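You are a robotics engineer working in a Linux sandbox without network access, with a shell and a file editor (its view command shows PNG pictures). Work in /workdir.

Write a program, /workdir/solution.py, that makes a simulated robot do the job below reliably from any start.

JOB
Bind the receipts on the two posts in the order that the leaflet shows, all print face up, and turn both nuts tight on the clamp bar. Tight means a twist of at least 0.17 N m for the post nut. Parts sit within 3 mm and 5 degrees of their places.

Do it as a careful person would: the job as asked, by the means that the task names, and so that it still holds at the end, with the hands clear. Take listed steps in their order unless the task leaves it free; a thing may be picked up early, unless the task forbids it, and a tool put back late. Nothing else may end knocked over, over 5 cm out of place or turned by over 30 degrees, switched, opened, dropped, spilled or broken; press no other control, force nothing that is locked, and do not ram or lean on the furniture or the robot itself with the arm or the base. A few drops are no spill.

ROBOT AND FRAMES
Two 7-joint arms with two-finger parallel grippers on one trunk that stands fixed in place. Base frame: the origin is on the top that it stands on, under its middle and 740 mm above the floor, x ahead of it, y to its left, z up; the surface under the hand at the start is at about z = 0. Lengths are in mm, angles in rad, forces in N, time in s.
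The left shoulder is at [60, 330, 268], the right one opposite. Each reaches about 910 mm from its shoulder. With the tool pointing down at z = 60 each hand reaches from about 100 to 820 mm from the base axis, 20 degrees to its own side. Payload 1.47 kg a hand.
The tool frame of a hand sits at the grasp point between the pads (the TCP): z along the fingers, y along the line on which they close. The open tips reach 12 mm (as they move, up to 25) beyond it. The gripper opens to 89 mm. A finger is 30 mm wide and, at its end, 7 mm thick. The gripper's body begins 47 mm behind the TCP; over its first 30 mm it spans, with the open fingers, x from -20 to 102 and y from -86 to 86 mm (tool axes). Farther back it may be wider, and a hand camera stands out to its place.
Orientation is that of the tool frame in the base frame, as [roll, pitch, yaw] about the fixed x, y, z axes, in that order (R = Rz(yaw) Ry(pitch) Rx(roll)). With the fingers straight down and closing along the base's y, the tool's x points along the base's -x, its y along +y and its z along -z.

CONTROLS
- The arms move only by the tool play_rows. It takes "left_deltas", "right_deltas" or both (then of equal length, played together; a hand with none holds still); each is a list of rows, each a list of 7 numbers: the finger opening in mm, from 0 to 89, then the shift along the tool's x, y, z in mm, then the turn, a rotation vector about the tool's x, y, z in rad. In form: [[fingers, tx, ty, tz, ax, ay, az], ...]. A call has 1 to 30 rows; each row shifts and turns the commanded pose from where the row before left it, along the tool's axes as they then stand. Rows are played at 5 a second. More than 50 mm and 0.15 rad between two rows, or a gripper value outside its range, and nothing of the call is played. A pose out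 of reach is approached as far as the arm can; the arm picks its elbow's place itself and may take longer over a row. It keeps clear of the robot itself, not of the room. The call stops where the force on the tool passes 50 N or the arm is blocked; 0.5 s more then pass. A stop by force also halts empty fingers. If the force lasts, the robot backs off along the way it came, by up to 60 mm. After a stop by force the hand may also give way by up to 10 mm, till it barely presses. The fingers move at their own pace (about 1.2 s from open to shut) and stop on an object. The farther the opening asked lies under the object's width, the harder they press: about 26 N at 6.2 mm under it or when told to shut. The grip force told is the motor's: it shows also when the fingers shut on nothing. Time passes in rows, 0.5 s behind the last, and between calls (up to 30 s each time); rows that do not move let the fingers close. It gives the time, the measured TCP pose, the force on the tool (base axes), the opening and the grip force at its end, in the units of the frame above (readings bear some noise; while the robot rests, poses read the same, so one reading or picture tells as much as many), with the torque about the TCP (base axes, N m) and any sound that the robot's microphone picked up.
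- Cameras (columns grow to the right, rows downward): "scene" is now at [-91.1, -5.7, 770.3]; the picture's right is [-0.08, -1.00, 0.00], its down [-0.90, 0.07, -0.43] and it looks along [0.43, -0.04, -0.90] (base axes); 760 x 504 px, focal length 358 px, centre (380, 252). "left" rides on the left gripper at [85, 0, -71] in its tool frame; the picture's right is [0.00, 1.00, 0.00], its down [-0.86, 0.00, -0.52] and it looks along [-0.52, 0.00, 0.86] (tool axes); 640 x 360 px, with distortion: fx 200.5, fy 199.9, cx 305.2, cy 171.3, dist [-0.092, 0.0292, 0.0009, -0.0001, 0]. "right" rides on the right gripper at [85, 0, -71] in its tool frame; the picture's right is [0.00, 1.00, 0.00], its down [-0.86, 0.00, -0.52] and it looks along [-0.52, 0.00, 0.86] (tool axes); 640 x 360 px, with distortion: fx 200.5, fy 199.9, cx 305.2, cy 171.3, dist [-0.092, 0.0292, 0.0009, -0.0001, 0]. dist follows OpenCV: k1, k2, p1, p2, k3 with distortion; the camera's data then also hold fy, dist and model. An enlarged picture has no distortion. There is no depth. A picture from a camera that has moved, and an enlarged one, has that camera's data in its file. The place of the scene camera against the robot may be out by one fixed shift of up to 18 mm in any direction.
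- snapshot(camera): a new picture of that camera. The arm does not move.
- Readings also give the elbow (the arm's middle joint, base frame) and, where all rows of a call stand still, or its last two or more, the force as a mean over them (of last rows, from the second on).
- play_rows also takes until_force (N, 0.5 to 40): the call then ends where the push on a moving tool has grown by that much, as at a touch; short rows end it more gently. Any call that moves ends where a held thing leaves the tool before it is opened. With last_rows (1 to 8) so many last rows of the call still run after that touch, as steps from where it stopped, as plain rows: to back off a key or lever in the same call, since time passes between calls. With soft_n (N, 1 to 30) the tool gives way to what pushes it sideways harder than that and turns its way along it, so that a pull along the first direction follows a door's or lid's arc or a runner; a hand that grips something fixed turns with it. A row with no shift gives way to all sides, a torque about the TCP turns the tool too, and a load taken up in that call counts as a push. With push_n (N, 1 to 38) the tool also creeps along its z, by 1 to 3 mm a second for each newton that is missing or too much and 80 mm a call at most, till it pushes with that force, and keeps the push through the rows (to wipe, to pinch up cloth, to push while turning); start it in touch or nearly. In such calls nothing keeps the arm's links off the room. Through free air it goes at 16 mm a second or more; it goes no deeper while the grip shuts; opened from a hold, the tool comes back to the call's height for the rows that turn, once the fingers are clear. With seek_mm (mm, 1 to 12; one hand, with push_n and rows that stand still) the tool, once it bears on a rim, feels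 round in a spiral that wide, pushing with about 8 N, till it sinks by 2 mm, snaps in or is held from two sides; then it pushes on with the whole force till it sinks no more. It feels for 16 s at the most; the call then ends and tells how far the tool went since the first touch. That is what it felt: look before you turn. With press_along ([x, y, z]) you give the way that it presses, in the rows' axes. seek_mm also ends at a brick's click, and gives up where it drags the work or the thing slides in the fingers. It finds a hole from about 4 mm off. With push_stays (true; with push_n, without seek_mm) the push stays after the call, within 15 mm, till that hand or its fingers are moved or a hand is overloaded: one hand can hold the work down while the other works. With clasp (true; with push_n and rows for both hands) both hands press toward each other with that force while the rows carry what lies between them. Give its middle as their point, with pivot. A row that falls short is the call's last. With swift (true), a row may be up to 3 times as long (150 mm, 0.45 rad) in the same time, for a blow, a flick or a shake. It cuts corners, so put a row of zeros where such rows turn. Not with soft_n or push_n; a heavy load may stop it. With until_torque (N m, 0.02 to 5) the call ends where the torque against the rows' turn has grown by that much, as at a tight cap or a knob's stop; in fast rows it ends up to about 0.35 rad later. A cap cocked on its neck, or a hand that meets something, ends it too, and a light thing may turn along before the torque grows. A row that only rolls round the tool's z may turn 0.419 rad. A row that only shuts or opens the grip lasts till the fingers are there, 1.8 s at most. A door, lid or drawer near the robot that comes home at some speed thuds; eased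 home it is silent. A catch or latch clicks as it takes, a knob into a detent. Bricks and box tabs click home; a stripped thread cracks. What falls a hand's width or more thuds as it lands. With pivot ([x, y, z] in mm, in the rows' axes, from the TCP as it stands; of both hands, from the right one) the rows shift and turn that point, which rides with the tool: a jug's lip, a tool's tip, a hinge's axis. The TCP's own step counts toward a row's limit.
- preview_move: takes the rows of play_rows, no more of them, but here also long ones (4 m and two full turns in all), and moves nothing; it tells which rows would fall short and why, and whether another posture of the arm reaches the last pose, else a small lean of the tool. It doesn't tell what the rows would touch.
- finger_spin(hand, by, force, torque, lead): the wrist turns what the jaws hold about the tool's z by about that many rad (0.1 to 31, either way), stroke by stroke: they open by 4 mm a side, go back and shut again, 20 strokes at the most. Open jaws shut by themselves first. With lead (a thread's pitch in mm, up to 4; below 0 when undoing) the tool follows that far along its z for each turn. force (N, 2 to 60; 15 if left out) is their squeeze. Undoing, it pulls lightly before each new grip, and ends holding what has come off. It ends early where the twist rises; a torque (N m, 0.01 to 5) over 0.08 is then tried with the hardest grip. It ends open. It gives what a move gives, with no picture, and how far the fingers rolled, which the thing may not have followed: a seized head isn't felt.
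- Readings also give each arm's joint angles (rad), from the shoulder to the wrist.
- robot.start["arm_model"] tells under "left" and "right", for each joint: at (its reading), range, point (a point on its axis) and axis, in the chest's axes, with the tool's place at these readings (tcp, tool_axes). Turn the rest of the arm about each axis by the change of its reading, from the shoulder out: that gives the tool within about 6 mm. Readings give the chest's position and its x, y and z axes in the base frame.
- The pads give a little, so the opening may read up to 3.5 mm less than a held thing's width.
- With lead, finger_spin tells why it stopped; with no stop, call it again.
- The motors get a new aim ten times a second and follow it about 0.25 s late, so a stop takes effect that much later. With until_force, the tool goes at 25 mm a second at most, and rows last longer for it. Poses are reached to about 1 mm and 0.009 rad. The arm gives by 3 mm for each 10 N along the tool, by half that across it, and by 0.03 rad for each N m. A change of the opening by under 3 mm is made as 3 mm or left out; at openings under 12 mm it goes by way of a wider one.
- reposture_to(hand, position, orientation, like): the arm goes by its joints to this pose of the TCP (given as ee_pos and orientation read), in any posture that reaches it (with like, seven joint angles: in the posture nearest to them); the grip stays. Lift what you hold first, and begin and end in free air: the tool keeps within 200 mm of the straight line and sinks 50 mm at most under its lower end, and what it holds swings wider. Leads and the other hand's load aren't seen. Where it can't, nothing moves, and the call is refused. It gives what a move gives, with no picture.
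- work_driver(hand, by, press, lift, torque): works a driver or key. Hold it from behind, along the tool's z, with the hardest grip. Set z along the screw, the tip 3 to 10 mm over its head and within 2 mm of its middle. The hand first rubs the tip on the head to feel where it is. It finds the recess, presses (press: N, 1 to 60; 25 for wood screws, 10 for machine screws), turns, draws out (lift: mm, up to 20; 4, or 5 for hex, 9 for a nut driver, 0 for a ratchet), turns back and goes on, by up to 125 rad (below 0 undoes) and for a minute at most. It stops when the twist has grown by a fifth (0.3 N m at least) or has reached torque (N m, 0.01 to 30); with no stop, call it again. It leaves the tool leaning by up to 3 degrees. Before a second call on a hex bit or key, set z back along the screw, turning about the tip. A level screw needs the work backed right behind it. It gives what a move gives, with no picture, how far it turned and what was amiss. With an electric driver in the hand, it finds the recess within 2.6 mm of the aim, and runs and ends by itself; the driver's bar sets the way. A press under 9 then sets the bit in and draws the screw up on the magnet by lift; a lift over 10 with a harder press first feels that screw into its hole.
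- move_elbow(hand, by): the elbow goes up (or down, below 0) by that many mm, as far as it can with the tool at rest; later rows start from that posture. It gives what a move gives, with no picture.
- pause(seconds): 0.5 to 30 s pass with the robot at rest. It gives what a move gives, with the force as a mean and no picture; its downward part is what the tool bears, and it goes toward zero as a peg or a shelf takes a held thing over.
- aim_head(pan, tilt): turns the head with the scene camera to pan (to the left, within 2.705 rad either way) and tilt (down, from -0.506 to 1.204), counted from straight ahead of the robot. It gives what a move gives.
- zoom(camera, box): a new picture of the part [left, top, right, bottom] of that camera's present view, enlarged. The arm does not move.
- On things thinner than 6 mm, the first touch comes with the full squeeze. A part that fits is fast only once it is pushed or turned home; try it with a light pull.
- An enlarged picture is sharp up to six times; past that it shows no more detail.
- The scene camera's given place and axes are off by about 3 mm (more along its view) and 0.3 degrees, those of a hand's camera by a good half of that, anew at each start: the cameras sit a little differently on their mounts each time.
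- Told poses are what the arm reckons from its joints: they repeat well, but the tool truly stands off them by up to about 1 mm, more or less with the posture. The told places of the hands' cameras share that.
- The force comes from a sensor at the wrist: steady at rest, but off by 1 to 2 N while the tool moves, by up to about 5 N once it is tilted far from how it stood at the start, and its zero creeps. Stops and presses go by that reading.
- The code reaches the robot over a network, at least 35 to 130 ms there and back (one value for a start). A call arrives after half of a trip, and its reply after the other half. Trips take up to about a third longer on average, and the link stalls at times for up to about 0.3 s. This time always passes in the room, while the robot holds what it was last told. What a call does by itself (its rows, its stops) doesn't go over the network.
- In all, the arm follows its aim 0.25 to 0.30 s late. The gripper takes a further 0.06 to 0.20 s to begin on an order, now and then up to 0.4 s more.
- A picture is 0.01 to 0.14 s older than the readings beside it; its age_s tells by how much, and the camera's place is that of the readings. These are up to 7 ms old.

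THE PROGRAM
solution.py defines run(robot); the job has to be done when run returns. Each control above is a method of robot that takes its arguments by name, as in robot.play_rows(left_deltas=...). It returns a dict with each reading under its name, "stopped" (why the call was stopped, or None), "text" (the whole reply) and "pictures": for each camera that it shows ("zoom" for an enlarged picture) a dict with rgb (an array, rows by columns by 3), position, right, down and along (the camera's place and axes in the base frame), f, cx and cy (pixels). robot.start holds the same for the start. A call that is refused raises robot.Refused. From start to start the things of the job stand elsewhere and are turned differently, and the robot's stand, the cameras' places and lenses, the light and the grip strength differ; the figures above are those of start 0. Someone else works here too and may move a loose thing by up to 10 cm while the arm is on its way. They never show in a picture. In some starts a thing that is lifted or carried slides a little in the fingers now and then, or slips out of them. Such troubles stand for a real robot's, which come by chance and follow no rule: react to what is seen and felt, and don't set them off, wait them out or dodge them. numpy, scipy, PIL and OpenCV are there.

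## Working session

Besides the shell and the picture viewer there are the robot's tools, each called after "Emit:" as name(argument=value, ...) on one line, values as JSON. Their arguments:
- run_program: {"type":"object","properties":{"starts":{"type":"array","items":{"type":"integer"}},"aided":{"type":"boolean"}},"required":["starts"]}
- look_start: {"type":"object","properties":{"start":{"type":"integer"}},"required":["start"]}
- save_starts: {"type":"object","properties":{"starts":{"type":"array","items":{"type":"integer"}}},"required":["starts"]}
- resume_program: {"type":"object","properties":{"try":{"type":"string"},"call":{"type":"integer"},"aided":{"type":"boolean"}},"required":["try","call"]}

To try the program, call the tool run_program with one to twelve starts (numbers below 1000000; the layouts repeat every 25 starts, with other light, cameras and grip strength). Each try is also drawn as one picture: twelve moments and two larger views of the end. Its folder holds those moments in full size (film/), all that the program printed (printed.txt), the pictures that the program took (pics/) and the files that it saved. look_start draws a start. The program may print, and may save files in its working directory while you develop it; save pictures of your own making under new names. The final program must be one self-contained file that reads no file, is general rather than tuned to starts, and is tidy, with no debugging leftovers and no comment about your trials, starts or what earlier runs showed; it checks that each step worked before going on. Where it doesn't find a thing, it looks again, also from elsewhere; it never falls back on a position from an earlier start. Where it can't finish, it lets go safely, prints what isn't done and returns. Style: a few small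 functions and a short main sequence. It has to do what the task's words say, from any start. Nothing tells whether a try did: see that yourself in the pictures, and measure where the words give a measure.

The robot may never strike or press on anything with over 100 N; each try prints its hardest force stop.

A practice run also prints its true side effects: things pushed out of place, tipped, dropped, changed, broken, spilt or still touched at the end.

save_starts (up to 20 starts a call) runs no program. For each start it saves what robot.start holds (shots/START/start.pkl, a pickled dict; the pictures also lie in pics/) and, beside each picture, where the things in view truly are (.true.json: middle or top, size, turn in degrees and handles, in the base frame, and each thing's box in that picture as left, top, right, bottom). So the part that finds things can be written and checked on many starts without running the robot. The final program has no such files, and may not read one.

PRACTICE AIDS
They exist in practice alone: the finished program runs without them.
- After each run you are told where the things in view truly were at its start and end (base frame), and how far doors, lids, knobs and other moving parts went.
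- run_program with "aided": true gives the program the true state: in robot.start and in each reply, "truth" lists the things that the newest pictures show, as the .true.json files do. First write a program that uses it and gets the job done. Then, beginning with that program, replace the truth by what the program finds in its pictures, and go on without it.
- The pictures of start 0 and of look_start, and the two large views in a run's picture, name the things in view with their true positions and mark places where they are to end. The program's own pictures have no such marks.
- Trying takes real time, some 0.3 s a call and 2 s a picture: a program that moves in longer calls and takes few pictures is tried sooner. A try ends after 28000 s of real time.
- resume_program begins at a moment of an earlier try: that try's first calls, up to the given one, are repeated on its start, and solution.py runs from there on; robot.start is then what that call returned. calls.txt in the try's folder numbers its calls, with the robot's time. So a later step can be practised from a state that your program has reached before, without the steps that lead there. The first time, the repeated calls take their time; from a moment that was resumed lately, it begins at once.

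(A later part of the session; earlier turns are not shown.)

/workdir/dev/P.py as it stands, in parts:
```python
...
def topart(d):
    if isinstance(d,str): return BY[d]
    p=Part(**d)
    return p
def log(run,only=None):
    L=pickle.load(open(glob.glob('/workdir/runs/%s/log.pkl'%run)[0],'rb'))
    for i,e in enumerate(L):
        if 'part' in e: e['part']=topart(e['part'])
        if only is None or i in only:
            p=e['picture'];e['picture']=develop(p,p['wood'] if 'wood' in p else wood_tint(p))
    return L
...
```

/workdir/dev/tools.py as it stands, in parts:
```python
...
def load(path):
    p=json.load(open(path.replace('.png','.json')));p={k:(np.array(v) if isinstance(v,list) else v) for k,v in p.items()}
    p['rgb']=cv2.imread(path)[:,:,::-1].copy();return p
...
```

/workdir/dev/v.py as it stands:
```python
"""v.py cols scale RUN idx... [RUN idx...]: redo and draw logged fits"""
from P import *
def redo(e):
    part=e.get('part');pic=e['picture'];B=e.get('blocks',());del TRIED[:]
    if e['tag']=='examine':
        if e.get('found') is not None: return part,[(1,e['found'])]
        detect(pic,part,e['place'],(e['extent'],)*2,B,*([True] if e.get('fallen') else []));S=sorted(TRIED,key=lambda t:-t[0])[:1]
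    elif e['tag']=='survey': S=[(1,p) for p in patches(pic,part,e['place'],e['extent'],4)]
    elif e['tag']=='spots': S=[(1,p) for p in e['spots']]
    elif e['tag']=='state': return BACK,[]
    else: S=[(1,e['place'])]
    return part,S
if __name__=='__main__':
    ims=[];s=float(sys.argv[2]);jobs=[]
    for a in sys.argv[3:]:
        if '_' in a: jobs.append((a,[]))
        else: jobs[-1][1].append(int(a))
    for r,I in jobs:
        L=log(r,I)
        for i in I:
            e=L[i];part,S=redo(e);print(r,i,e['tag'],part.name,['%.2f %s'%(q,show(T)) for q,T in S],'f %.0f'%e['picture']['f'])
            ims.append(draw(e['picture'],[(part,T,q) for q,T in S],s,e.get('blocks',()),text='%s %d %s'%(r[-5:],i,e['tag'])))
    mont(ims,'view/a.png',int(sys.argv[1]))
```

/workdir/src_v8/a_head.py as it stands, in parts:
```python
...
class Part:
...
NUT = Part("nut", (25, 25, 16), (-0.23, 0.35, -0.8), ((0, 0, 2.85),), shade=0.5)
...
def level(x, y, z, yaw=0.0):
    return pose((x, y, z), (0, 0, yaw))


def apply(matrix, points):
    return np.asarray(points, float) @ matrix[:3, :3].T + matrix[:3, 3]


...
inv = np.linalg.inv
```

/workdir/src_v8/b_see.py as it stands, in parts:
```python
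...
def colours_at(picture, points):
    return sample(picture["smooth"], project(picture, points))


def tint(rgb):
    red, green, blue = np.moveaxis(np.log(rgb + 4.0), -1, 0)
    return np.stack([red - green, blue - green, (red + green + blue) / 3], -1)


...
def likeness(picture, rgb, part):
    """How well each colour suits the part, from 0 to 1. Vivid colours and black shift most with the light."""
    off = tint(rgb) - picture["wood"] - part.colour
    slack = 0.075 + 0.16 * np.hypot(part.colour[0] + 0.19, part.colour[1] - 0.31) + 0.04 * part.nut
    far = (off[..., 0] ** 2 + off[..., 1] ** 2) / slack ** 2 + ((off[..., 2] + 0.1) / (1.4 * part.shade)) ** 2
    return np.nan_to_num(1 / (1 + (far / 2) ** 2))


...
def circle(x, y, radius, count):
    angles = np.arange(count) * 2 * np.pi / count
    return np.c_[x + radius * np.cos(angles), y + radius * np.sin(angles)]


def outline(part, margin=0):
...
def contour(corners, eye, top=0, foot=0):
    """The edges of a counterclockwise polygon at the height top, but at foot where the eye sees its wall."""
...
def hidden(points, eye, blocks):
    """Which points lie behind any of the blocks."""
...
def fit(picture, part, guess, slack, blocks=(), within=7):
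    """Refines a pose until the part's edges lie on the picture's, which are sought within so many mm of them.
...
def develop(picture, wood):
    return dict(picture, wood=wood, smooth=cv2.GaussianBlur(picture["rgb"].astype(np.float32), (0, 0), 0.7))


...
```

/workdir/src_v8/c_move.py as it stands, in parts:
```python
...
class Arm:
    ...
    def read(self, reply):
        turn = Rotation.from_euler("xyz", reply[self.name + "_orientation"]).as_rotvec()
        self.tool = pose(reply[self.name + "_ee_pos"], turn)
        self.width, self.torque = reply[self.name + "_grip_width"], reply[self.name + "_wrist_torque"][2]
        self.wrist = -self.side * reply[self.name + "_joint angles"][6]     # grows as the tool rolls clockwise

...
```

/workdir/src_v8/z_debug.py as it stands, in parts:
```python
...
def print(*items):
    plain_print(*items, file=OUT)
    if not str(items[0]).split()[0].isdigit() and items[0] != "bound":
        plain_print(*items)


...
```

View /workdir/view/a.png

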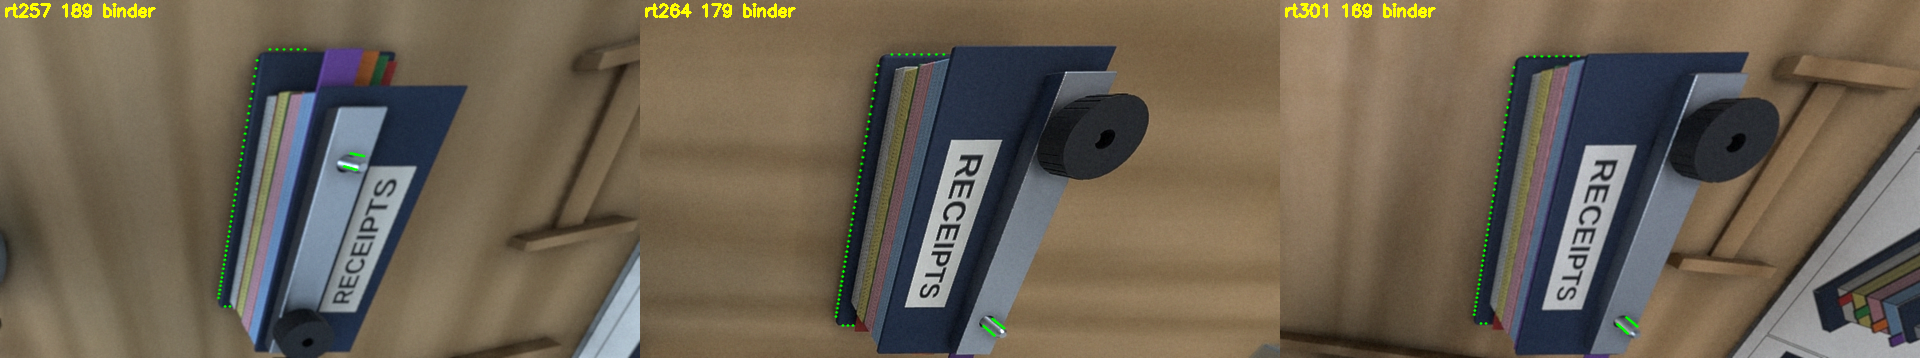

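```bash
cd /workdir && cat > dev/nutseat.py <<'E'
from P import *
import os
out=[]
for d in sorted(glob.glob('/workdir/runs/05[12]_*')+glob.glob('/workdir/runs/061_*')):
    r=os.path.basename(d)
    L=pickle.load(open(d+'/log.pkl','rb'))
    for i,e in enumerate(L):
        if 'part' not in e: continue
        p=topart(e['part']);e['part']=p
        if p==NUT and e['tag'] in('seat','examine') and 85<e['place'][2,3]<100 and 'along' in e['picture'] and e['picture']['position'][2]<500:
            out.append((r,i,e))
        elif e['tag']=='binder' and len(p.load)>=10:
            out.append((r,i,e))
pickle.dump([(r,i,{k:(v.__dict__ if k=='part' else v) for k,v in e.items()}) for r,i,e in out],open('/tmp/nutseat.pkl','wb'))
print(len(out),sum(e['tag']=='binder' for _,_,e in out))
E
cd dev && time python nutseat.py; cat ../src/z_debug.py | head -80
```

```text
611 443


import pickle, time
np.set_printoptions(precision=2, suppress=True, linewidth=200)
LOG, CALLS = [], [0, 0.0]


def show(place):
    return "[%.1f %.1f %.1f y%.1f t%.1f]" % (*place[:3, 3], np.degrees(yaw_of(place)), np.degrees(tilt_of(place)))


OUT = open("notes.txt", "w", buffering=1)
plain_print = print


def print(*items):
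    plain_print(*items, file=OUT)
    if not str(items[0]).split()[0].isdigit() and items[0] != "bound":
        plain_print(*items)


def note(*items):
    print("%4.0f #%d" % (CALLS[1], CALLS[0]), *[show(i) if getattr(i, "shape", 0) == (4, 4) else "%.2f" % i if isinstance(i, (float, np.floating)) else i for i in items])


def keep(tag, picture, **more):
    if "part" in more:
        more["part"] = dict(more["part"].__dict__)
    LOG.append(dict(tag=tag, t=CALLS[1], picture={k: v for k, v in picture.items() if k != "smooth"}, **more))
    return len(LOG) - 1


def tell(arm, reply, done):
    lines = [l for l in reply["text"].splitlines() if not l.startswith(("left_", "right_", "time", "chest", "head", "left joints", "right joints", "stopped", "picture", "stops so far"))]
    if not done or lines:
        note("  !", arm.name, arm.tool, "w", arm.width, "F", reply[arm.name + "_ft_force"], (reply["stopped"] or "")[:90], str(lines)[:220])


def tried():
    best = sorted(TRIED, key=lambda t: -t[0])[:2]
    del TRIED[:]
    return ["%.2f %s" % (q, show(p)) for q, p in best]


def peek(arm, part, goal):
    arm.sink(goal)
    place = arm.carried()
    mark = max(np.array(part.holes) * (1, 1, 0), key=lambda m: apply(inv(arm.hold), m)[0])
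    keep("peek", arm.look(space_round(FINGERTIP, place @ level(*mark), 8)), part=part, place=place, mark=mark)


class Spy:
    def __init__(self, robot):
        self.robot = robot

    def __getattr__(self, name):
        thing = getattr(self.robot, name)
        if name in ("start", "Refused"):
            return thing

        def call(**arguments):
            reply = thing(**arguments)
            CALLS[0] += 1
            CALLS[1] = reply.get("time", CALLS[1])
            return reply
        return call


plain_run = run


def run(robot):
    began = time.process_time()
    try:
        plain_run(Spy(robot))
    finally:
        pickle.dump(LOG, open("log.pkl", "wb"))
        print("end: robot time %.0f, calls %d, cpu %.0f" % (CALLS[1], CALLS[0], time.process_time() - began))
real	0m4.381s
user	0m1.381s
sys	0m2.707s
```

```bash
cd /workdir && cat > dev/ns2.py <<'E'
from P import *
D=pickle.load(open('/tmp/nutseat.pkl','rb'))
def like(picture, part, place, blocks):
    corners = outline(replace(part, tab=None), -3)
    points = apply(place, contour(corners, np.zeros(3))[:, :3])
    points = points[~hidden(points, picture["position"], blocks)]
    c=colours_at(picture, points[None])
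    return likeness(picture, c, part).mean(), np.nanmean(tint(c)[0]-picture['wood'],0)
rows=[]
for r,i,e in D:
    if e['tag']=='binder': continue
    part=Part(**e['part']);pic=develop(e['picture'],e['picture']['wood']);B=e['blocks']
    best=None
    for sh in [(0,0)]+list(circle(0,0,4.5,4)):
        T,s=fit(pic,part,e['place']@level(*sh,0),(1,0.003),B)
        if best is None or np.mean(s)>np.mean(best[1]): best=T,s
    T,s=best;l,t=like(pic,part,T,B)
    rows.append((min(s),r,i,e['tag'],np.array(s),l,t,(inv(e['place'])@T)[:3,3],e.get('found',0) is None))
for x in sorted(rows,key=lambda x:x[0])[:22]: print(x[1:5],'like %.2f'%x[5],*x[6:])
print()
for x in sorted(rows,key=lambda x:x[5])[:14]: print(x[1:5],'like %.2f'%x[5],*x[6:])
print(len(rows), np.percentile([x[6] for x in rows],[0,5,50,95,100],axis=0))
E
cd dev && time python ns2.py
```

```text
('052_start260', 176, 'seat', array([0.03, 0.44], dtype=float32)) like 0.15 [-0.15  0.21  0.36] [ 3.92 -4.72 -0.03] False
('052_start260', 177, 'examine', array([0.04, 0.56], dtype=float32)) like 0.13 [-0.16  0.22  0.34] [ 4.71 -5.84  0.06] True
('052_start267', 189, 'seat', array([0.06, 0.49], dtype=float32)) like 0.19 [-0.12  0.18  0.27] [ 2.99 -4.89 -0.01] False
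('052_start267', 190, 'examine', array([0.06, 0.49], dtype=float32)) like 0.16 [-0.11  0.17  0.31] [ 2.96 -3.87  0.07] True
('061_start323', 167, 'seat', array([0.11, 0.39], dtype=float32)) like 0.15 [-0.12  0.18  0.17] [-0.94 -4.09  0.05] False
('052_start270', 224, 'examine', array([0.11, 0.48], dtype=float32)) like 0.13 [-0.11  0.15  0.23] [-6.16 -4.16  0.04] True
('052_start270', 206, 'examine', array([0.12, 0.52], dtype=float32)) like 0.11 [-0.1   0.14  0.25] [-1.13 -3.64  0.08] True
('061_start323', 168, 'examine', array([0.14, 0.44], dtype=float32)) like 0.15 [-0.12  0.18  0.23] [-1.06 -4.17  0.12] True
('052_start250', 180, 'seat', array([0.15, 0.66], dtype=float32)) like 0.27 [-0.32  0.47 -0.29] [4.01 3.86 0.1 ] False
('052_start270', 267, 'examine', array([0.18, 0.33], dtype=float32)) like 0.13 [-0.1   0.12  0.13] [-2.17 -2.21  0.03] True
('061_start316', 171, 'examine', array([0.18, 0.62], dtype=float32)) like 0.27 [-0.25  0.38  0.14] [-0.84  3.87 -0.17] True
('052_start270', 223, 'seat', array([0.18, 0.21], dtype=float32)) like 0.10 [-0.1   0.12  0.25] [-3.73 -2.15  0.06] False
('052_start257', 214, 'seat', array([0.19, 0.44], dtype=float32)) like 0.26 [-0.26  0.37  0.12] [-1.93 -1.07 -0.11] False
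('052_start257', 231, 'seat', array([0.19, 0.44], dtype=float32)) like 0.23 [-0.26  0.37  0.16] [-1.92 -0.97  0.  ] False
('061_start319', 194, 'seat', array([0.19, 0.35], dtype=float32)) like 0.21 [-0.27  0.39 -0.06] [-3.43  4.84 -0.1 ] False
('052_start270', 205, 'seat', array([0.21, 0.32], dtype=float32)) like 0.10 [-0.09  0.12  0.29] [-3.38 -2.2   0.02] False
('052_start270', 266, 'seat', array([0.21, 0.26], dtype=float32)) like 0.10 [-0.07  0.15  0.15] [ 6.   -3.65  0.01] False
('061_start312', 235, 'seat', array([0.22, 0.44], dtype=float32)) like 0.26 [-0.23  0.36  0.2 ] [-1.78 -0.74  0.05] False
('061_start316', 170, 'seat', array([0.22, 0.6 ], dtype=float32)) like 0.23 [-0.26  0.38  0.21] [-0.95  4.41  0.16] False
('052_start250', 181, 'examine', array([0.22, 0.57], dtype=float32)) like 0.33 [-0.32  0.47 -0.34] [ 3.54  4.19 -0.02] True
('061_start319', 195, 'examine', array([0.23, 0.33], dtype=float32)) like 0.23 [-0.28  0.41 -0.06] [-1.01  4.75 -0.09] True
('052_start257', 232, 'examine', array([0.25, 0.46], dtype=float32)) like 0.26 [-0.25  0.37  0.13] [-1.86 -0.88  0.03] True

('052_start270', 266, 'seat', array([0.21, 0.26], dtype=float32)) like 0.10 [-0.07  0.15  0.15] [ 6.   -3.65  0.01] False
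('052_start270', 205, 'seat', array([0.21, 0.32], dtype=float32)) like 0.10 [-0.09  0.12  0.29] [-3.38 -2.2   0.02] False
('052_start270', 223, 'seat', array([0.18, 0.21], dtype=float32)) like 0.10 [-0.1   0.12  0.25] [-3.73 -2.15  0.06] False
('052_start270', 206, 'examine', array([0.12, 0.52], dtype=float32)) like 0.11 [-0.1   0.14  0.25] [-1.13 -3.64  0.08] True
('052_start260', 177, 'examine', array([0.04, 0.56], dtype=float32)) like 0.13 [-0.16  0.22  0.34] [ 4.71 -5.84  0.06] True
('052_start270', 267, 'examine', array([0.18, 0.33], dtype=float32)) like 0.13 [-0.1   0.12  0.13] [-2.17 -2.21  0.03] True
('052_start270', 224, 'examine', array([0.11, 0.48], dtype=float32)) like 0.13 [-0.11  0.15  0.23] [-6.16 -4.16  0.04] True
('061_start323', 167, 'seat', array([0.11, 0.39], dtype=float32)) like 0.15 [-0.12  0.18  0.17] [-0.94 -4.09  0.05] False
('061_start323', 168, 'examine', array([0.14, 0.44], dtype=float32)) like 0.15 [-0.12  0.18  0.23] [-1.06 -4.17  0.12] True
('052_start260', 176, 'seat', array([0.03, 0.44], dtype=float32)) like 0.15 [-0.15  0.21  0.36] [ 3.92 -4.72 -0.03] False
('052_start267', 190, 'examine', array([0.06, 0.49], dtype=float32)) like 0.16 [-0.11  0.17  0.31] [ 2.96 -3.87  0.07] True
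('052_start267', 189, 'seat', array([0.06, 0.49], dtype=float32)) like 0.19 [-0.12  0.18  0.27] [ 2.99 -4.89 -0.01] False
('061_start319', 194, 'seat', array([0.19, 0.35], dtype=float32)) like 0.21 [-0.27  0.39 -0.06] [-3.43  4.84 -0.1 ] False
('061_start319', 195, 'examine', array([0.23, 0.33], dtype=float32)) like 0.23 [-0.28  0.41 -0.06] [-1.01  4.75 -0.09] True
168 [[-0.32  0.12 -1.16]
 [-0.27  0.18 -0.99]
 [-0.23  0.35 -0.71]
 [-0.12  0.39  0.23]
 [-0.07  0.47  0.36]]
real	0m24.272s
user	0m24.148s
sys	0m0.267s
```

```bash
cd /workdir/dev && python - <<'E'
import re
s=open('ns2.py').read()
s=s[:s.index('for x in sorted')]+'''
pos=[x for x in rows if x[6][2]<-0.45];neg=[x for x in rows if x[6][2]>=-0.45]
print('neg',len(neg),'max min-share %.2f, max mean %.2f, max like %.2f, darkest %.2f'%(max(x[0] for x in neg),max(x[4].mean() for x in neg),max(x[5] for x in neg),min(x[6][2] for x in neg)))
print('pos',len(pos))
for x in sorted(pos,key=lambda x:x[0])[:22]: print(x[1:4],x[4],'like %.2f'%x[5],*x[6:])
print()
for x in sorted(pos,key=lambda x:x[5])[:12]: print(x[1:4],x[4],'like %.2f'%x[5],*x[6:])
print([ (x[1],x[2]) for x in pos if x[8]])
'''
open('ns2.py','w').write(s)
E
python ns2.py
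```

```text
neg 32 max min-share 0.84, max mean 0.92, max like 0.94, darkest -0.45
pos 136
('061_start312', 308, 'examine') [0.43 1.  ] like 1.00 [-0.22  0.35 -0.73] [0.45 1.16 0.03] True
('061_start312', 289, 'examine') [0.47 1.  ] like 0.99 [-0.22  0.35 -0.67] [ 0.07  1.13 -0.03] True
('061_start312', 282, 'examine') [0.47 1.  ] like 1.00 [-0.22  0.35 -0.69] [-0.3   0.78  0.11] True
('061_start312', 296, 'examine') [0.48 1.  ] like 0.99 [-0.22  0.35 -0.64] [0.12 0.81 0.02] True
('061_start312', 275, 'examine') [0.48 1.  ] like 1.00 [-0.22  0.35 -0.71] [-0.2   1.03  0.07] True
('061_start312', 262, 'examine') [0.49 1.  ] like 1.00 [-0.22  0.35 -0.78] [-0.09 -0.24  0.04] True
('061_start312', 269, 'examine') [0.51 1.  ] like 0.99 [-0.22  0.34 -0.62] [-0.44  0.67 -0.01] False
('061_start312', 315, 'examine') [0.53 1.  ] like 1.00 [-0.22  0.35 -0.72] [ 0.01  1.2  -0.1 ] False
('052_start267', 236, 'examine') [0.56 1.  ] like 0.99 [-0.25  0.37 -0.64] [-0.28  0.17 -0.12] False
('061_start323', 204, 'seat') [0.97 0.57] like 1.00 [-0.23  0.35 -0.69] [ 0.32 -0.99  0.11] False
('052_start254', 169, 'examine') [0.93 0.62] like 1.00 [-0.23  0.35 -0.72] [-0.24 -0.66 -0.34] False
('061_start311', 211, 'examine') [0.94 0.62] like 1.00 [-0.22  0.34 -0.71] [ 0.25 -0.13 -0.44] False
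('061_start323', 205, 'examine') [0.94 0.62] like 1.00 [-0.23  0.36 -0.76] [ 0.24 -0.78 -0.07] False
('061_start311', 171, 'examine') [0.97 0.63] like 1.00 [-0.22  0.33 -0.72] [-0.07 -0.75 -0.1 ] False
('061_start311', 170, 'seat') [0.97 0.63] like 1.00 [-0.22  0.34 -0.7 ] [-0.06 -0.79 -0.09] False
('052_start270', 188, 'examine') [0.91 0.64] like 0.99 [-0.23  0.35 -0.66] [-0.25 -0.88  0.03] False
('061_start319', 241, 'examine') [0.65 0.94] like 0.99 [-0.23  0.36 -0.94] [ 0.65  0.77 -0.14] False
('061_start323', 187, 'seat') [1.   0.65] like 0.99 [-0.23  0.35 -0.6 ] [-0.06 -1.1  -0.33] False
('061_start319', 235, 'examine') [0.66 1.  ] like 1.00 [-0.24  0.36 -0.87] [-0.14  0.51 -0.11] False
('061_start311', 214, 'examine') [0.66 1.  ] like 1.00 [-0.23  0.36 -0.9 ] [ 0.21 -0.78 -0.23] False
('061_start302', 195, 'examine') [0.67 1.  ] like 1.00 [-0.22  0.34 -0.78] [-0.94 -0.85  0.06] False
('061_start323', 220, 'examine') [0.68 1.  ] like 0.98 [-0.22  0.34 -0.55] [-0.67 -1.39 -0.39] False

('052_start257', 250, 'examine') [0.91 1.  ] like 0.95 [-0.24  0.37 -0.46] [-0.66  0.54 -0.57] False
('061_start323', 217, 'examine') [0.78 1.  ] like 0.95 [-0.23  0.35 -0.45] [ 0.26 -0.5  -0.32] False
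('052_start255', 249, 'examine') [0.7  0.97] like 0.96 [-0.22  0.35 -0.46] [ 0.01  2.24 -0.22] False
('061_start323', 214, 'examine') [0.83 1.  ] like 0.96 [-0.21  0.34 -0.49] [-0.13 -0.03 -0.05] False
('052_start253', 226, 'examine') [0.76 1.  ] like 0.96 [-0.28  0.39 -0.77] [-1.   -0.16  0.07] False
('061_start302', 171, 'seat') [0.76 1.  ] like 0.96 [-0.22  0.34 -0.49] [-0.8   2.83 -0.3 ] False
('052_start255', 255, 'examine') [0.72 1.  ] like 0.97 [-0.23  0.35 -0.49] [ 0.84 -0.79 -0.13] False
('052_start257', 253, 'examine') [0.88 0.96] like 0.97 [-0.25  0.36 -0.52] [-1.36  0.25 -0.6 ] False
('052_start267', 227, 'seat') [0.85 1.  ] like 0.97 [-0.21  0.33 -0.57] [ 0.11  0.78 -0.09] False
('061_start324', 232, 'seat') [0.88 1.  ] like 0.97 [-0.24  0.35 -0.5 ] [ 0.06 -0.38 -0.13] False
('052_start259', 191, 'seat') [0.78 1.  ] like 0.97 [-0.22  0.36 -0.6 ] [ 0.06 -0.55  0.02] False
('052_start255', 246, 'seat') [0.72 0.99] like 0.98 [-0.21  0.36 -0.56] [ 0.3   0.7  -0.01] False
[('061_start312', 262), ('061_start312', 275), ('061_start312', 282), ('061_start312', 289), ('061_start312', 296), ('061_start312', 308)]
```

```bash
cd /workdir && cat > dev/ns3.py <<'E'
import re,glob,numpy as np
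n=0;bad=[]
for f in sorted(glob.glob('/workdir/runs/05[12]_*/notes.txt')+glob.glob('/workdir/runs/061_*/notes.txt')):
    L=open(f).read().splitlines()
    on=False
    for i,l in enumerate(L):
        if 'take clamp bar' in l: on=True
        m=re.search(r'posts \[([^\]]*)\] ([\d.]+) (\[.*\]) (\d+)$',l)
        if on and m and 'on posts' not in l:
            s=[float(x) for x in m.group(1).split()];n+=1
            if min(s)<=0.5: bad.append((f.split('/')[-2],m.group(4),s,L[i-1][10:90]))
print(n,len(bad))
for b in bad: print(*b)
E
python dev/ns3.py; python dev/v.py 3 1.0 061_start301 200 205 244 051_start208 181 192 061_start301 173
```

```text
491 58
051_start201 181 [1.0, 0.15] examine cover flat 1.00 [350.7 -114.1 65.3 y-84.5 t0.1] [] 180
051_start201 183 [0.94, 0.17] examine cover flat 0.95 [350.2 -114.2 65.6 y-84.6 t0.1] [] 182
051_start202 195 [1.0, 0.22] examine cover flat 1.00 [303.3 -146.2 65.2 y-81.5 t0.0] [] 194
051_start202 200 [0.99, 0.11] examine cover flat 1.00 [302.2 -147.0 65.4 y-81.6 t0.0] [] 199
051_start202 202 [0.93, 0.35] examine cover flat 1.00 [301.9 -147.0 64.1 y-81.5 t0.0] [] 201
051_start206 209 [1.0, 0.5] examine cover flat 1.00 [302.8 -26.2 64.9 y93.2 t0.0] [] 208
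051_start211 230 [1.0, 0.5] examine cover flat 0.97 [295.4 -49.1 64.9 y-91.5 t0.0] [] 229
051_start211 235 [0.5, 0.94] examine cover flat 0.96 [293.0 -49.7 63.9 y-91.5 t0.1] [] 234
051_start213 173 [1.0, 0.5] examine cover flat 0.86 [306.2 38.7 65.6 y84.2 t0.0] [] 172
051_start223 153 [0.31, 0.75] examine cover flat 0.99 [325.1 -11.5 67.2 y-87.3 t0.1] [] 152
051_start223 195 [0.93, 0.47] examine cover flat 0.98 [328.1 -13.0 65.8 y-89.2 t0.0] [] 194
051_start223 200 [0.34, 0.89] examine cover flat 1.00 [327.2 -13.4 65.1 y-88.7 t0.2] [] 199
051_start223 223 [1.0, 0.25] examine cover flat 1.00 [328.7 -12.3 65.6 y-89.3 t0.0] [] 222
052_start254 157 [1.0, 0.5] examine cover flat 1.00 [306.3 -59.2 65.8 y-93.0 t0.1] [] 156
052_start254 159 [0.53, 0.4] examine cover flat 0.90 [305.4 -32.1 64.7 y-93.3 t0.0] [] 158
052_start254 181 [0.35, 0.87] examine cover flat 0.91 [308.0 -58.1 68.0 y-93.5 t0.0] [] 180
052_start255 190 [0.38, 1.0] examine cover flat 0.99 [302.4 -139.2 66.7 y90.7 t0.0] [] 189
052_start255 209 [0.98, 0.5] examine cover flat 0.97 [303.4 -140.3 65.7 y-89.4 t0.0] [] 208
052_start255 214 [0.41, 0.89] examine cover flat 1.00 [302.6 -139.2 65.8 y-89.2 t0.1] [] 213
052_start255 219 [0.45, 0.96] examine cover flat 0.93 [302.8 -139.9 66.6 y90.7 t0.0] [] 218
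052_start255 248 [0.5] examine cover flat 0.99 [300.1 -139.9 66.4 y-88.7 t0.1] [] 247
052_start257 189 [0.86, 0.5] examine cover flat 1.00 [241.4 -32.8 65.5 y76.6 t0.1] [] 188
052_start259 182 [1.0, 0.5] examine cover flat 0.99 [289.9 -41.7 68.6 y-91.6 t0.0] [] 181
052_start260 173 [0.36, 0.94] examine cover flat 0.99 [257.0 -66.7 65.7 y63.3 t0.0] [] 172
052_start264 179 [1.0, 0.38] examine cover flat 0.98 [255.0 -119.3 66.3 y0.2 t0.0] [] 178
052_start267 218 [1.0, 0.38] examine cover flat 0.98 [188.5 -11.4 64.5 y-34.0 t0.0] [] 217
061_start301 169 [0.96, 0.5] examine cover flat 1.00 [351.1 -116.5 65.9 y-84.0 t0.0] [] 168
061_start301 173 [1.0, 0.22] examine cover flat 0.92 [351.3 -116.3 65.4 y-84.4 t0.7] [] 172
061_start301 182 [1.0, 0.47] examine cover flat 1.00 [351.0 -116.6 65.2 y-84.0 t0.0] [] 181
061_start301 200 [0.31, 0.89] examine cover flat 1.00 [349.4 -115.6 66.1 y96.0 t0.0] [] 199
061_start301 205 [0.43, 1.0] examine cover flat 0.93 [349.6 -115.8 66.1 y96.1 t0.0] [] 204
061_start301 207 [0.5, 0.94] examine cover flat 0.94 [349.1 -116.2 65.7 y96.1 t0.1] [] 206
061_start301 220 [0.42, 0.87] examine cover flat 0.94 [349.9 -114.5 64.8 y-84.0 t0.0] [] 219
061_start301 225 [0.31, 0.89] examine cover flat 1.00 [349.6 -115.4 65.8 y96.0 t0.0] [] 224
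061_start301 231 [1.0, 0.28] examine cover flat 0.99 [351.1 -116.3 65.8 y-84.1 t0.0] [] 230
061_start301 238 [1.0, 0.21] examine cover flat 0.94 [351.1 -116.2 65.6 y-84.1 t0.0] [] 237
061_start301 240 [1.0, 0.31] examine cover flat 0.93 [351.4 -116.5 65.6 y-84.1 t0.0] [] 239
061_start301 242 [0.23, 0.28] examine cover flat 0.75 [545.8 -258.3 66.3 y-96.0 t10.2] [] 241
061_start301 244 [0.78, 0.34] examine cover flat 0.82 [561.1 -260.5 42.3 y90.4 t0.0] [] 243
061_start301 246 [1.0, 0.23] examine cover flat 1.00 [351.2 -116.2 65.9 y-84.1 t0.1] [] 245
061_start301 264 [0.26, 1.0] examine cover flat 1.00 [349.3 -115.1 64.8 y-84.0 t0.0] [] 263
061_start301 269 [0.48, 0.57] examine cover flat 1.00 [349.6 -115.6 65.7 y-83.9 t0.2] [] 268
061_start301 271 [0.49, 0.89] examine cover flat 0.98 [349.1 -116.1 65.2 y-84.0 t0.1] [] 270
061_start301 289 [1.0, 0.25] examine cover flat 1.00 [350.5 -115.7 65.8 y-84.0 t0.0] [] 288
061_start301 295 [1.0, 0.28] examine cover flat 1.00 [351.1 -116.3 65.6 y-84.2 t0.0] [] 294
061_start301 302 [1.0, 0.5] examine cover flat 0.92 [351.7 -116.2 65.4 y-84.7 t0.9] [] 301
061_start301 304 [1.0, 0.35] examine cover flat 0.92 [351.4 -116.2 65.5 y-84.6 t0.8] [] 303
061_start301 306 [0.21, 0.33] examine cover flat 0.75 [545.7 -258.5 66.2 y-95.9 t10.1] [] 305
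061_start301 308 [0.56, 0.5] examine cover flat 0.80 [561.7 -260.8 41.5 y90.3 t0.0] [] 307
061_start301 327 [0.94, 0.08]  examine cover flat 1.00 [350.4 -114.8 65.0 y-84.1 t0.1] [] 326
061_start302 183 [0.99, 0.11] examine cover flat 1.00 [304.1 -145.6 64.9 y-80.6 t0.0] [] 182
061_start311 201 [0.99, 0.1] examine cover flat 1.00 [292.4 -48.8 64.5 y-92.7 t0.0] [] 200
061_start311 203 [0.66, 0.02] examine cover flat 0.88 [287.0 -87.1 68.4 y87.2 t0.0] [] 202
061_start312 249 [0.73, 0.5] examine cover flat 1.00 [358.4 31.7 65.6 y-3.6 t0.0] [] 248
061_start312 300 [0.13]  examine cover flat 0.90 [361.4 44.3 78.5 y-16.1 t0.0] [] 299
061_start322 239 [1.0, 0.27] examine cover flat 1.00 [293.0 26.0 65.6 y98.2 t0.0] [] 238
061_start322 241 [0.43, 0.11] examine cover flat 0.97 [286.9 63.8 69.2 y98.2 t0.0] [] 240
061_start323 149 [1.0, 0.5] examine cover flat 1.00 [324.7 -11.1 66.1 y-89.1 t0.0] [] 148
061_start301 200 binder binder back ['1.00 [349.3 -121.6 8.7 y-81.3 t0.0]'] f 371
061_start301 205 binder binder back ['1.00 [349.9 -122.0 8.7 y-84.0 t0.0]'] f 440
061_start301 244 binder binder back ['1.00 [569.1 -271.2 9.2 y-89.7 t0.0]'] f 352
051_start208 181 examine nut ['0.89 [195.3 -33.9 91.3 y39.6 t0.1]'] f 688
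051_start208 192 examine nut ['0.89 [193.4 -34.3 91.1 y39.0 t0.0]'] f 687
061_start301 173 binder binder back ['1.00 [351.6 -122.3 8.6 y-84.2 t0.0]'] f 343
```

View /workdir/view/a.png

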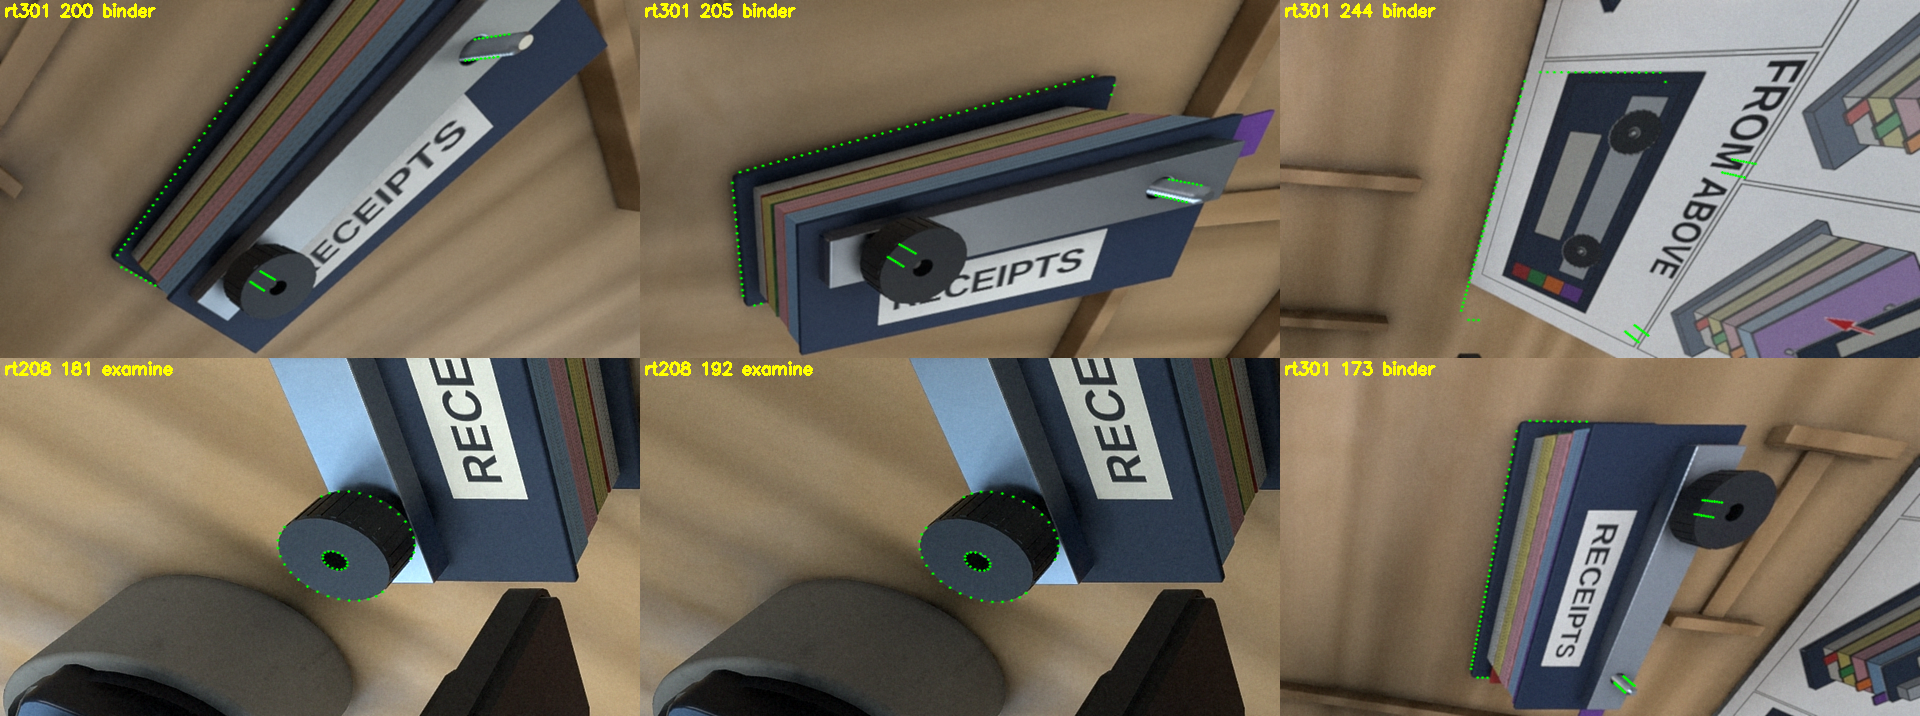

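```bash
cd /workdir && grep -H -B2 "was stopped on its way" runs/05[12]_*/notes.txt runs/061_*/notes.txt | cut -c1-250; echo; grep -H -B3 "in the way beside" runs/061_*/notes.txt | cut -c1-220
```

```text
runs/051_start211/notes.txt- 505 #423 take purple divider [389.9 -244.2 29.8 y85.3 t0.1] short -3.02 [ 0.03  0.1  -0.63] width 54.80
runs/051_start211/notes.txt- 510 #428   ! right [397.9 -92.0 149.8 y88.6 t0.2] w 46.00 F [0.2, 0.4, 0.1] stopped in row 4 (right hand): the held thing left the tool; the commanded pose is now the ['heard: thud']
runs/051_start211/notes.txt:Setback: the right hand was stopped on its way
--
runs/051_start222/notes.txt- 197 #157 take red divider [172.2 38.3 28.3 y-65.8 t14.4] short -3.20 [ 0.09 -0.39 -0.01] width 54.30
runs/051_start222/notes.txt- 203 #167   ! left [236.9 89.8 150.2 y-16.7 t14.4] w 47.20 F [-0.3, -0.4, 0.2] stopped in row 7 (left hand): the held thing left the tool; the commanded pose is now the  []
runs/051_start222/notes.txt:Setback: the left hand was stopped on its way
--
runs/051_start222/notes.txt- 460 #381 take green divider [409.5 -225.7 29.0 y85.1 t0.1] short -2.84 [-0.01  0.19 -0.41] width 54.80
runs/051_start222/notes.txt- 465 #386   ! right [403.9 -128.4 150.8 y32.3 t0.1] w 45.90 F [-0.1, -0.2, -0.3] stopped in row 8 (right hand): the held thing left the tool; the commanded pose is now the ['heard: thud']
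runs/051_start222/notes.txt:Setback: the right hand was stopped on its way
--
runs/052_start253/notes.txt- 386 #309 take pink wad [440.5 258.8 24.6 y-90.0 t0.1] short -0.62 [ 0.05 -0.07 -0.53] width 54.80
runs/052_start253/notes.txt- 390 #314   ! left [407.8 212.1 150.5 y-69.7 t0.1] w 47.50 F [0.0, 0.1, -0.2] stopped in row 4 (left hand): the held thing left the tool; the commanded pose is now the  ['heard: thud']
runs/052_start253/notes.txt:Setback: the left hand was stopped on its way
--
runs/052_start255/notes.txt- 471 #403 take purple divider [380.1 -346.3 30.5 y85.4 t0.1] short -3.00 [-1.14 -0.34  0.45] width 54.80
runs/052_start255/notes.txt- 476 #408   ! right [398.8 -229.5 148.4 y88.9 t0.4] w 48.50 F [0.5, -0.3, -0.1] stopped in row 6 (right hand): the held thing left the tool; the commanded pose is now the ['heard: thud']
runs/052_start255/notes.txt:Setback: the right hand was stopped on its way
--
runs/052_start257/notes.txt- 448 #413 take purple divider [339.6 -256.3 30.7 y94.4 t0.1] short -2.63 [0.02 0.35 0.08] width 54.70
runs/052_start257/notes.txt- 454 #418   ! right [344.2 -158.4 150.7 y9.5 t0.1] w 48.30 F [-0.1, 0.6, -0.8] stopped in row 13 (right hand): the held thing left the tool; the commanded pose is now th ['heard: thud']
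runs/052_start257/notes.txt:Setback: the right hand was stopped on its way
--
runs/061_start319/notes.txt- 228 #190 take green divider [477.2 -295.6 28.9 y90.1 t0.1] short 0 [ 0.19 -0.27 -0.28] tips 7.10 width 54.80
runs/061_start319/notes.txt- 233 #195   ! right [378.7 -38.8 149.6 y115.6 t0.3] w 46.00 F [0.1, -0.2, 0.4] stopped in row 9 (right hand): the held thing left the tool; the commanded pose is now the []
runs/061_start319/notes.txt:Setback: the right hand was stopped on its way

runs/061_start322/notes.txt-1417 #917 posts [1.] 1.00 [291.6 33.4 9.1 y97.0 t0.0] 253
runs/061_start322/notes.txt-1423 #920 stance right [245.5 -35.3 66.1 y-50.3 t40.1] [272.1 65.3 105.3 y28.9 t0.0]
runs/061_start322/notes.txt-1430 #922   ! right [233.3 -36.9 124.1 y-50.1 t40.3] w 0.00 F [0.1, -0.2, 0.7]  ["right hand out of reach, approached as far as the arm can: row 1 (row 1: the arm would meet the robot's body; 
runs/061_start322/notes.txt:Setback: something is in the way beside the binder
--
runs/061_start323/notes.txt-1019 #797 posts [1.] 1.00 [329.2 -15.6 9.3 y-93.0 t0.0] 207
runs/061_start323/notes.txt-1025 #800 stance right [272.5 -63.2 66.3 y-60.3 t40.1] [347.1 29.6 105.5 y33.9 t0.0]
runs/061_start323/notes.txt-1032 #802   ! right [261.6 -62.5 121.6 y-60.5 t39.9] w 0.00 F [-0.3, 0.1, 0.6]  ["right hand out of reach, approached as far as the arm can: row 1 (row 1: the arm would meet the robot's body; 
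runs/061_start323/notes.txt:Setback: something is in the way beside the binder
```

```bash
cd /workdir && n=$(grep -n "take clamp bar" runs/061_start324/notes.txt | head -1 | cut -d: -f1); sed -n "$((n-4)),$((n+105))p" runs/061_start324/notes.txt | cut -c1-170 | grep -v -E "posts \[|examine cover|survey cover|spots"
```

```text
 536 #478 examine clamp bar on edge 0.94 [394.2 -373.1 16.4 y4.0 t0.0] [] 147
 540 #483 choose right [0 0 0] 2.67
 543 #485 examine clamp bar on edge 0.97 [393.2 -372.2 10.5 y4.0 t0.0] [] 149
 553 #490 take clamp bar [393.2 -372.2 28.4 y4.0 t0.0] short 0 [ 0.29  0.34 -0.56] tips 4.03 width 8.70
Setback: the clamp bar had to be put right first
 582 #520 lies at clamp bar [0.14] [0.8 1.9 -0.3 y0.1 t0.0] 156
 582 #521 examine clamp bar flat 0.75 [308.8 -287.1 84.4 y0.5 t0.0] [] 157
 582 #521 on posts clamp bar [-19.4 -36.7 8.8 y0.2 t0.0]
 587 #524 survey clamp bar 158
 587 #525 examine clamp bar flat 0.50 None ['0.65 [288.5 235.9 22.6 y79.7 t21.6]'] 159
 587 #526 examine clamp bar on edge 1.00 [277.7 8.9 13.5 y21.9 t0.0] [] 160
 596 #529 examine clamp bar on edge 0.94 [272.1 20.1 15.5 y22.2 t0.0] [] 161
 602 #534 choose right [0 0 0] 2.70
 606 #536 examine clamp bar on edge 0.97 [272.1 18.8 12.2 y22.0 t0.0] [] 163
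 616 #541 take clamp bar [272.1 18.8 30.2 y22.0 t0.0] short 0 [-0.1  -0.18 -0.05] tips 5.19 width 9.30
Setback: the clamp bar had to be put right first
 645 #571 lies at clamp bar [0.14] [1.1 1.8 -0.0 y0.0 t0.0] 170
 645 #572 examine clamp bar flat 0.76 [308.9 -287.1 84.6 y0.5 t0.0] [] 171
 645 #572 on posts clamp bar [-19.5 -36.8 8.9 y0.2 t0.0]
 650 #575 survey clamp bar 172
 650 #576 examine clamp bar flat 0.50 None ['0.65 [288.5 235.9 22.7 y79.7 t21.7]'] 173
 650 #577 examine clamp bar on edge 1.00 [367.2 -44.0 13.5 y22.1 t0.0] [] 174
 658 #580 examine clamp bar on edge 0.92 [361.4 -30.5 12.8 y25.0 t4.9] [] 175
 663 #585 choose right [0 0 0] 2.71
 668 #587 examine clamp bar on edge 0.97 [360.1 -34.0 13.0 y22.0 t4.9] [] 177
 679 #593 take clamp bar [361.5 -33.6 30.9 y22.0 t4.9] short 0 [ 0.12 -0.1   0.28] tips 4.48 width 8.70
Setback: the clamp bar had to be put right first
 708 #623 lies at clamp bar [0.15] [1.5 1.6 0.1 y0.2 t0.0] 184
 708 #624 examine clamp bar flat 0.75 [308.7 -287.2 84.3 y0.5 t0.0] [] 185
 708 #624 on posts clamp bar [-19.4 -36.8 8.7 y0.2 t0.0]
 713 #627 survey clamp bar 186
 713 #628 examine clamp bar flat 0.50 None ['0.67 [289.5 244.5 20.8 y77.4 t25.4]'] 187
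 713 #629 examine clamp bar on edge 1.00 [263.3 19.9 11.4 y43.3 t0.0] [] 188
 724 #632 examine clamp bar on edge 0.94 [258.8 29.6 16.4 y43.4 t0.0] [] 189
 730 #637 choose right [0 0 0] 2.67
 734 #639 examine clamp bar on edge 1.00 [257.2 29.8 17.0 y43.2 t0.0] [] 191
 745 #644 take clamp bar [257.2 29.8 35.0 y43.2 t0.0] short 0 [ 0.16  0.1  -0.22] tips 10.22 width 9.30
Setback: the clamp bar had to be put right first
 776 #674 lies at clamp bar [0.12] [1.2 1.7 -0.0 y0.1 t0.0] 198
 776 #675 examine clamp bar flat 0.74 [308.9 -287.7 84.4 y0.5 t0.0] [] 199
 776 #675 on posts clamp bar [-19.4 -36.7 8.7 y0.2 t0.0]
 780 #678 survey clamp bar 200
 780 #679 examine clamp bar flat 1.00 [337.8 -40.6 2.8 y44.7 t0.0] [] 201
 786 #682 examine clamp bar flat 1.00 [331.2 -29.6 7.6 y44.9 t0.0] [] 202
 786 #684 choose right [0 0 0] 1.02
 789 #686 examine clamp bar flat 1.00 [331.3 -30.2 7.9 y44.8 t0.0] [] 203
 800 #691 take clamp bar [331.2 -30.2 26.0 y44.8 t0.0] short 0 [ 0.27  0.08 -0.41] tips 1.31 width 18.00
 806 #699 in hand [0.98 1.  ] [-0.9 0.3 -0.3 y-0.1 t1.1] 204
 806 #702 pinpoint binder back [0.53 0.95 0.  ] 0.81 207
 806 #703 pinpoint binder back [0.25 1.02 0.  ] 0.75 208
 806 #703 pinpointed binder back 1.0035 [0.2 0.6 -0.5 y0.1 t0.0]
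 809 #705 in hand [0.9 1. ] [0.3 0.2 0.2 y-0.1 t0.3] 209
 809 #706 pinpoint clamp bar [ 0.04 -0.03  0.  ] 0.89 210
 809 #707 pinpoint clamp bar [0.18 0.25 0.  ] 0.72 211
 809 #707 pinpointed clamp bar 0.9982 [0.3 0.1 0.2 y0.2 t0.0]
 818 #716   ! right [328.6 -251.3 96.1 y0.1 t1.0] w 18.00 F [0.0, 0.7, 0.1] stopped in row 2 (right hand): the force on the tool changed by as much as was asked; the  []
 818 #716 sink [0.24 0.24 0.47 0.39 0.34 0.38 0.38 0.58 0.3 ]
 818 #716 lower: left 1.95
 820 #717 pushed: left 1.65
 824 #724 lies at clamp bar [0.97] [0.7 -0.7 -0.4 y0.0 t0.1] 214
 829 #727 survey nut 215
 829 #728 examine nut flat 0.94 [318.9 -170.2 16.0 y0.1 t0.0] [] 216
 829 #729 examine nut flat 0.91 [379.9 -160.5 16.0 y0.1 t0.0] [] 217
 829 #730 examine nut flat 0.50 None ['0.30 [435.6 250.9 25.0 y-63.5 t0.0]'] 218
 829 #731 examine nut flat 0.50 None ['0.50 [392.1 374.8 25.0 y-50.0 t0.0]'] 219
 829 #732 examine nut flat 0.50 None ['0.44 [276.5 465.9 25.0 y141.7 t0.0]'] 220
 829 #733 examine nut flat 0.50 None ['0.47 [-90.0 48.6 25.0 y74.8 t0.0]'] 221
 829 #734 examine nut flat 0.50 None ['0.32 [434.1 226.5 24.5 y90.2 t0.0]'] 222
 829 #736 choose right [0.79 0.   0.  ] 0.79
 849 #738 examine nut flat 0.96 [316.4 -160.2 16.0 y0.7 t0.0] [] 223
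 865 #748 take nut [316.4 -160.2 30.2 y45.7 t0.0] short 0 [ 0.35  0.21 -0.53] tips 5.46 width 24.40
 870 #758 in hand [0.9 1. ] [-0.0 0.7 0.8 y0.0 t0.5] 224
 870 #761 pinpoint binder back [-0.52  0.53  0.  ] 0.63 227
 870 #762 pinpoint binder back [-0.03  0.6   0.  ] 0.65 228
 870 #762 pinpointed binder back 0.9939 [-0.2 1.2 0.8 y0.0 t0.0]
 874 #764 in hand [0.88 1.  ] [0.2 0.1 0.2 y0.1 t0.3] 229
```

```bash
cd /workdir && grep -H "examine clamp bar on edge 0\.[6-9]\|examine clamp bar on edge 1" runs/04[89]_*/notes.txt runs/05*_*/notes.txt runs/061_*/notes.txt | cut -c1-120 | awk -F: '{c[$1]++; if(c[$1]<=3) print}'; n=$(grep -n "take clamp bar" runs/061_start324/notes.txt | head -1 | cut -d: -f1); sed -n "$((n-9)),$((n))p" runs/061_start324/notes.txt | cut -c1-170; python dev/v.py 3 1.0 061_start324 149 163 177 191 147 2
```

```text
runs/048_start124/notes.txt: 962 #850 examine clamp bar on edge 0.69 [369.0 227.9 36.3 y93.1 t51.6] [] 182
runs/048_start124/notes.txt: 970 #853 examine clamp bar on edge 0.63 [289.8 256.7 26.0 y89.6 t0.0] [] 183
runs/048_start124/notes.txt: 983 #860 examine clamp bar on edge 0.67 [357.3 239.9 42.6 y91.2 t58.6] [] 185
runs/051_start224/notes.txt: 627 #543 examine clamp bar on edge 0.98 [398.1 -359.4 10.6 y4.1 t0.0] [] 170
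runs/051_start224/notes.txt: 632 #546 examine clamp bar on edge 0.80 [395.7 -374.8 13.9 y2.5 t4.2] [] 171
runs/051_start224/notes.txt: 642 #553 examine clamp bar on edge 0.97 [394.2 -371.8 19.9 y4.1 t4.1] [] 173
runs/061_start324/notes.txt: 530 #475 examine clamp bar on edge 1.00 [398.5 -384.1 15.0 y3.8 t0.0] [] 146
runs/061_start324/notes.txt: 536 #478 examine clamp bar on edge 0.94 [394.2 -373.1 16.4 y4.0 t0.0] [] 147
runs/061_start324/notes.txt: 543 #485 examine clamp bar on edge 0.97 [393.2 -372.2 10.5 y4.0 t0.0] [] 149
 523 #469 posts [1. 1.] 1.00 [333.9 -266.7 9.7 y0.3 t0.0] 142
 523 #470 lies at cover [1.] [0.0 0.2 -1.1 y0.2 t0.2] 143
 530 #473 survey clamp bar 144
 530 #474 examine clamp bar flat 0.50 None ['0.33 [299.7 269.0 9.1 y89.8 t0.0]'] 145
 530 #475 examine clamp bar on edge 1.00 [398.5 -384.1 15.0 y3.8 t0.0] [] 146
 536 #478 examine clamp bar on edge 0.94 [394.2 -373.1 16.4 y4.0 t0.0] [] 147
 540 #481 spots [279.0 1.0 18.0 y22.5 t0.0] [327.0 -50.0 18.0 y0.0 t0.0] [255.0 -65.0 18.0 y22.5 t0.0] [345.0 25.0 18.0 y45.0 t0.0] [207.0 -11.0 18.0 y112.5 t0.0]
 540 #483 choose right [0 0 0] 2.67
 543 #485 examine clamp bar on edge 0.97 [393.2 -372.2 10.5 y4.0 t0.0] [] 149
 553 #490 take clamp bar [393.2 -372.2 28.4 y4.0 t0.0] short 0 [ 0.29  0.34 -0.56] tips 4.03 width 8.70
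061_start324 149 examine clamp bar ['1.00 [393.2 -372.2 10.5 y4.0 t0.0]'] f 400
061_start324 163 examine clamp bar ['1.00 [272.1 18.8 12.2 y22.0 t0.0]'] f 347
061_start324 177 examine clamp bar ['1.00 [360.1 -34.0 13.0 y22.0 t4.9]'] f 351
061_start324 191 examine clamp bar ['1.00 [257.2 29.8 17.0 y43.2 t0.0]'] f 345
061_start324 147 examine clamp bar ['1.00 [394.2 -373.1 16.4 y4.0 t0.0]'] f 353
061_start324 2 survey binder back ['1.00 [336.0 -276.0 9.0 y0.0 t0.0]', '1.00 [372.0 -276.0 9.0 y0.0 t0.0]', '1.00 [300.0 -276.0 9.0 y0.0 t0.0]', '1.00 [370.0 -472.0 9.0 y40.0 t0.0]'] f 483
```

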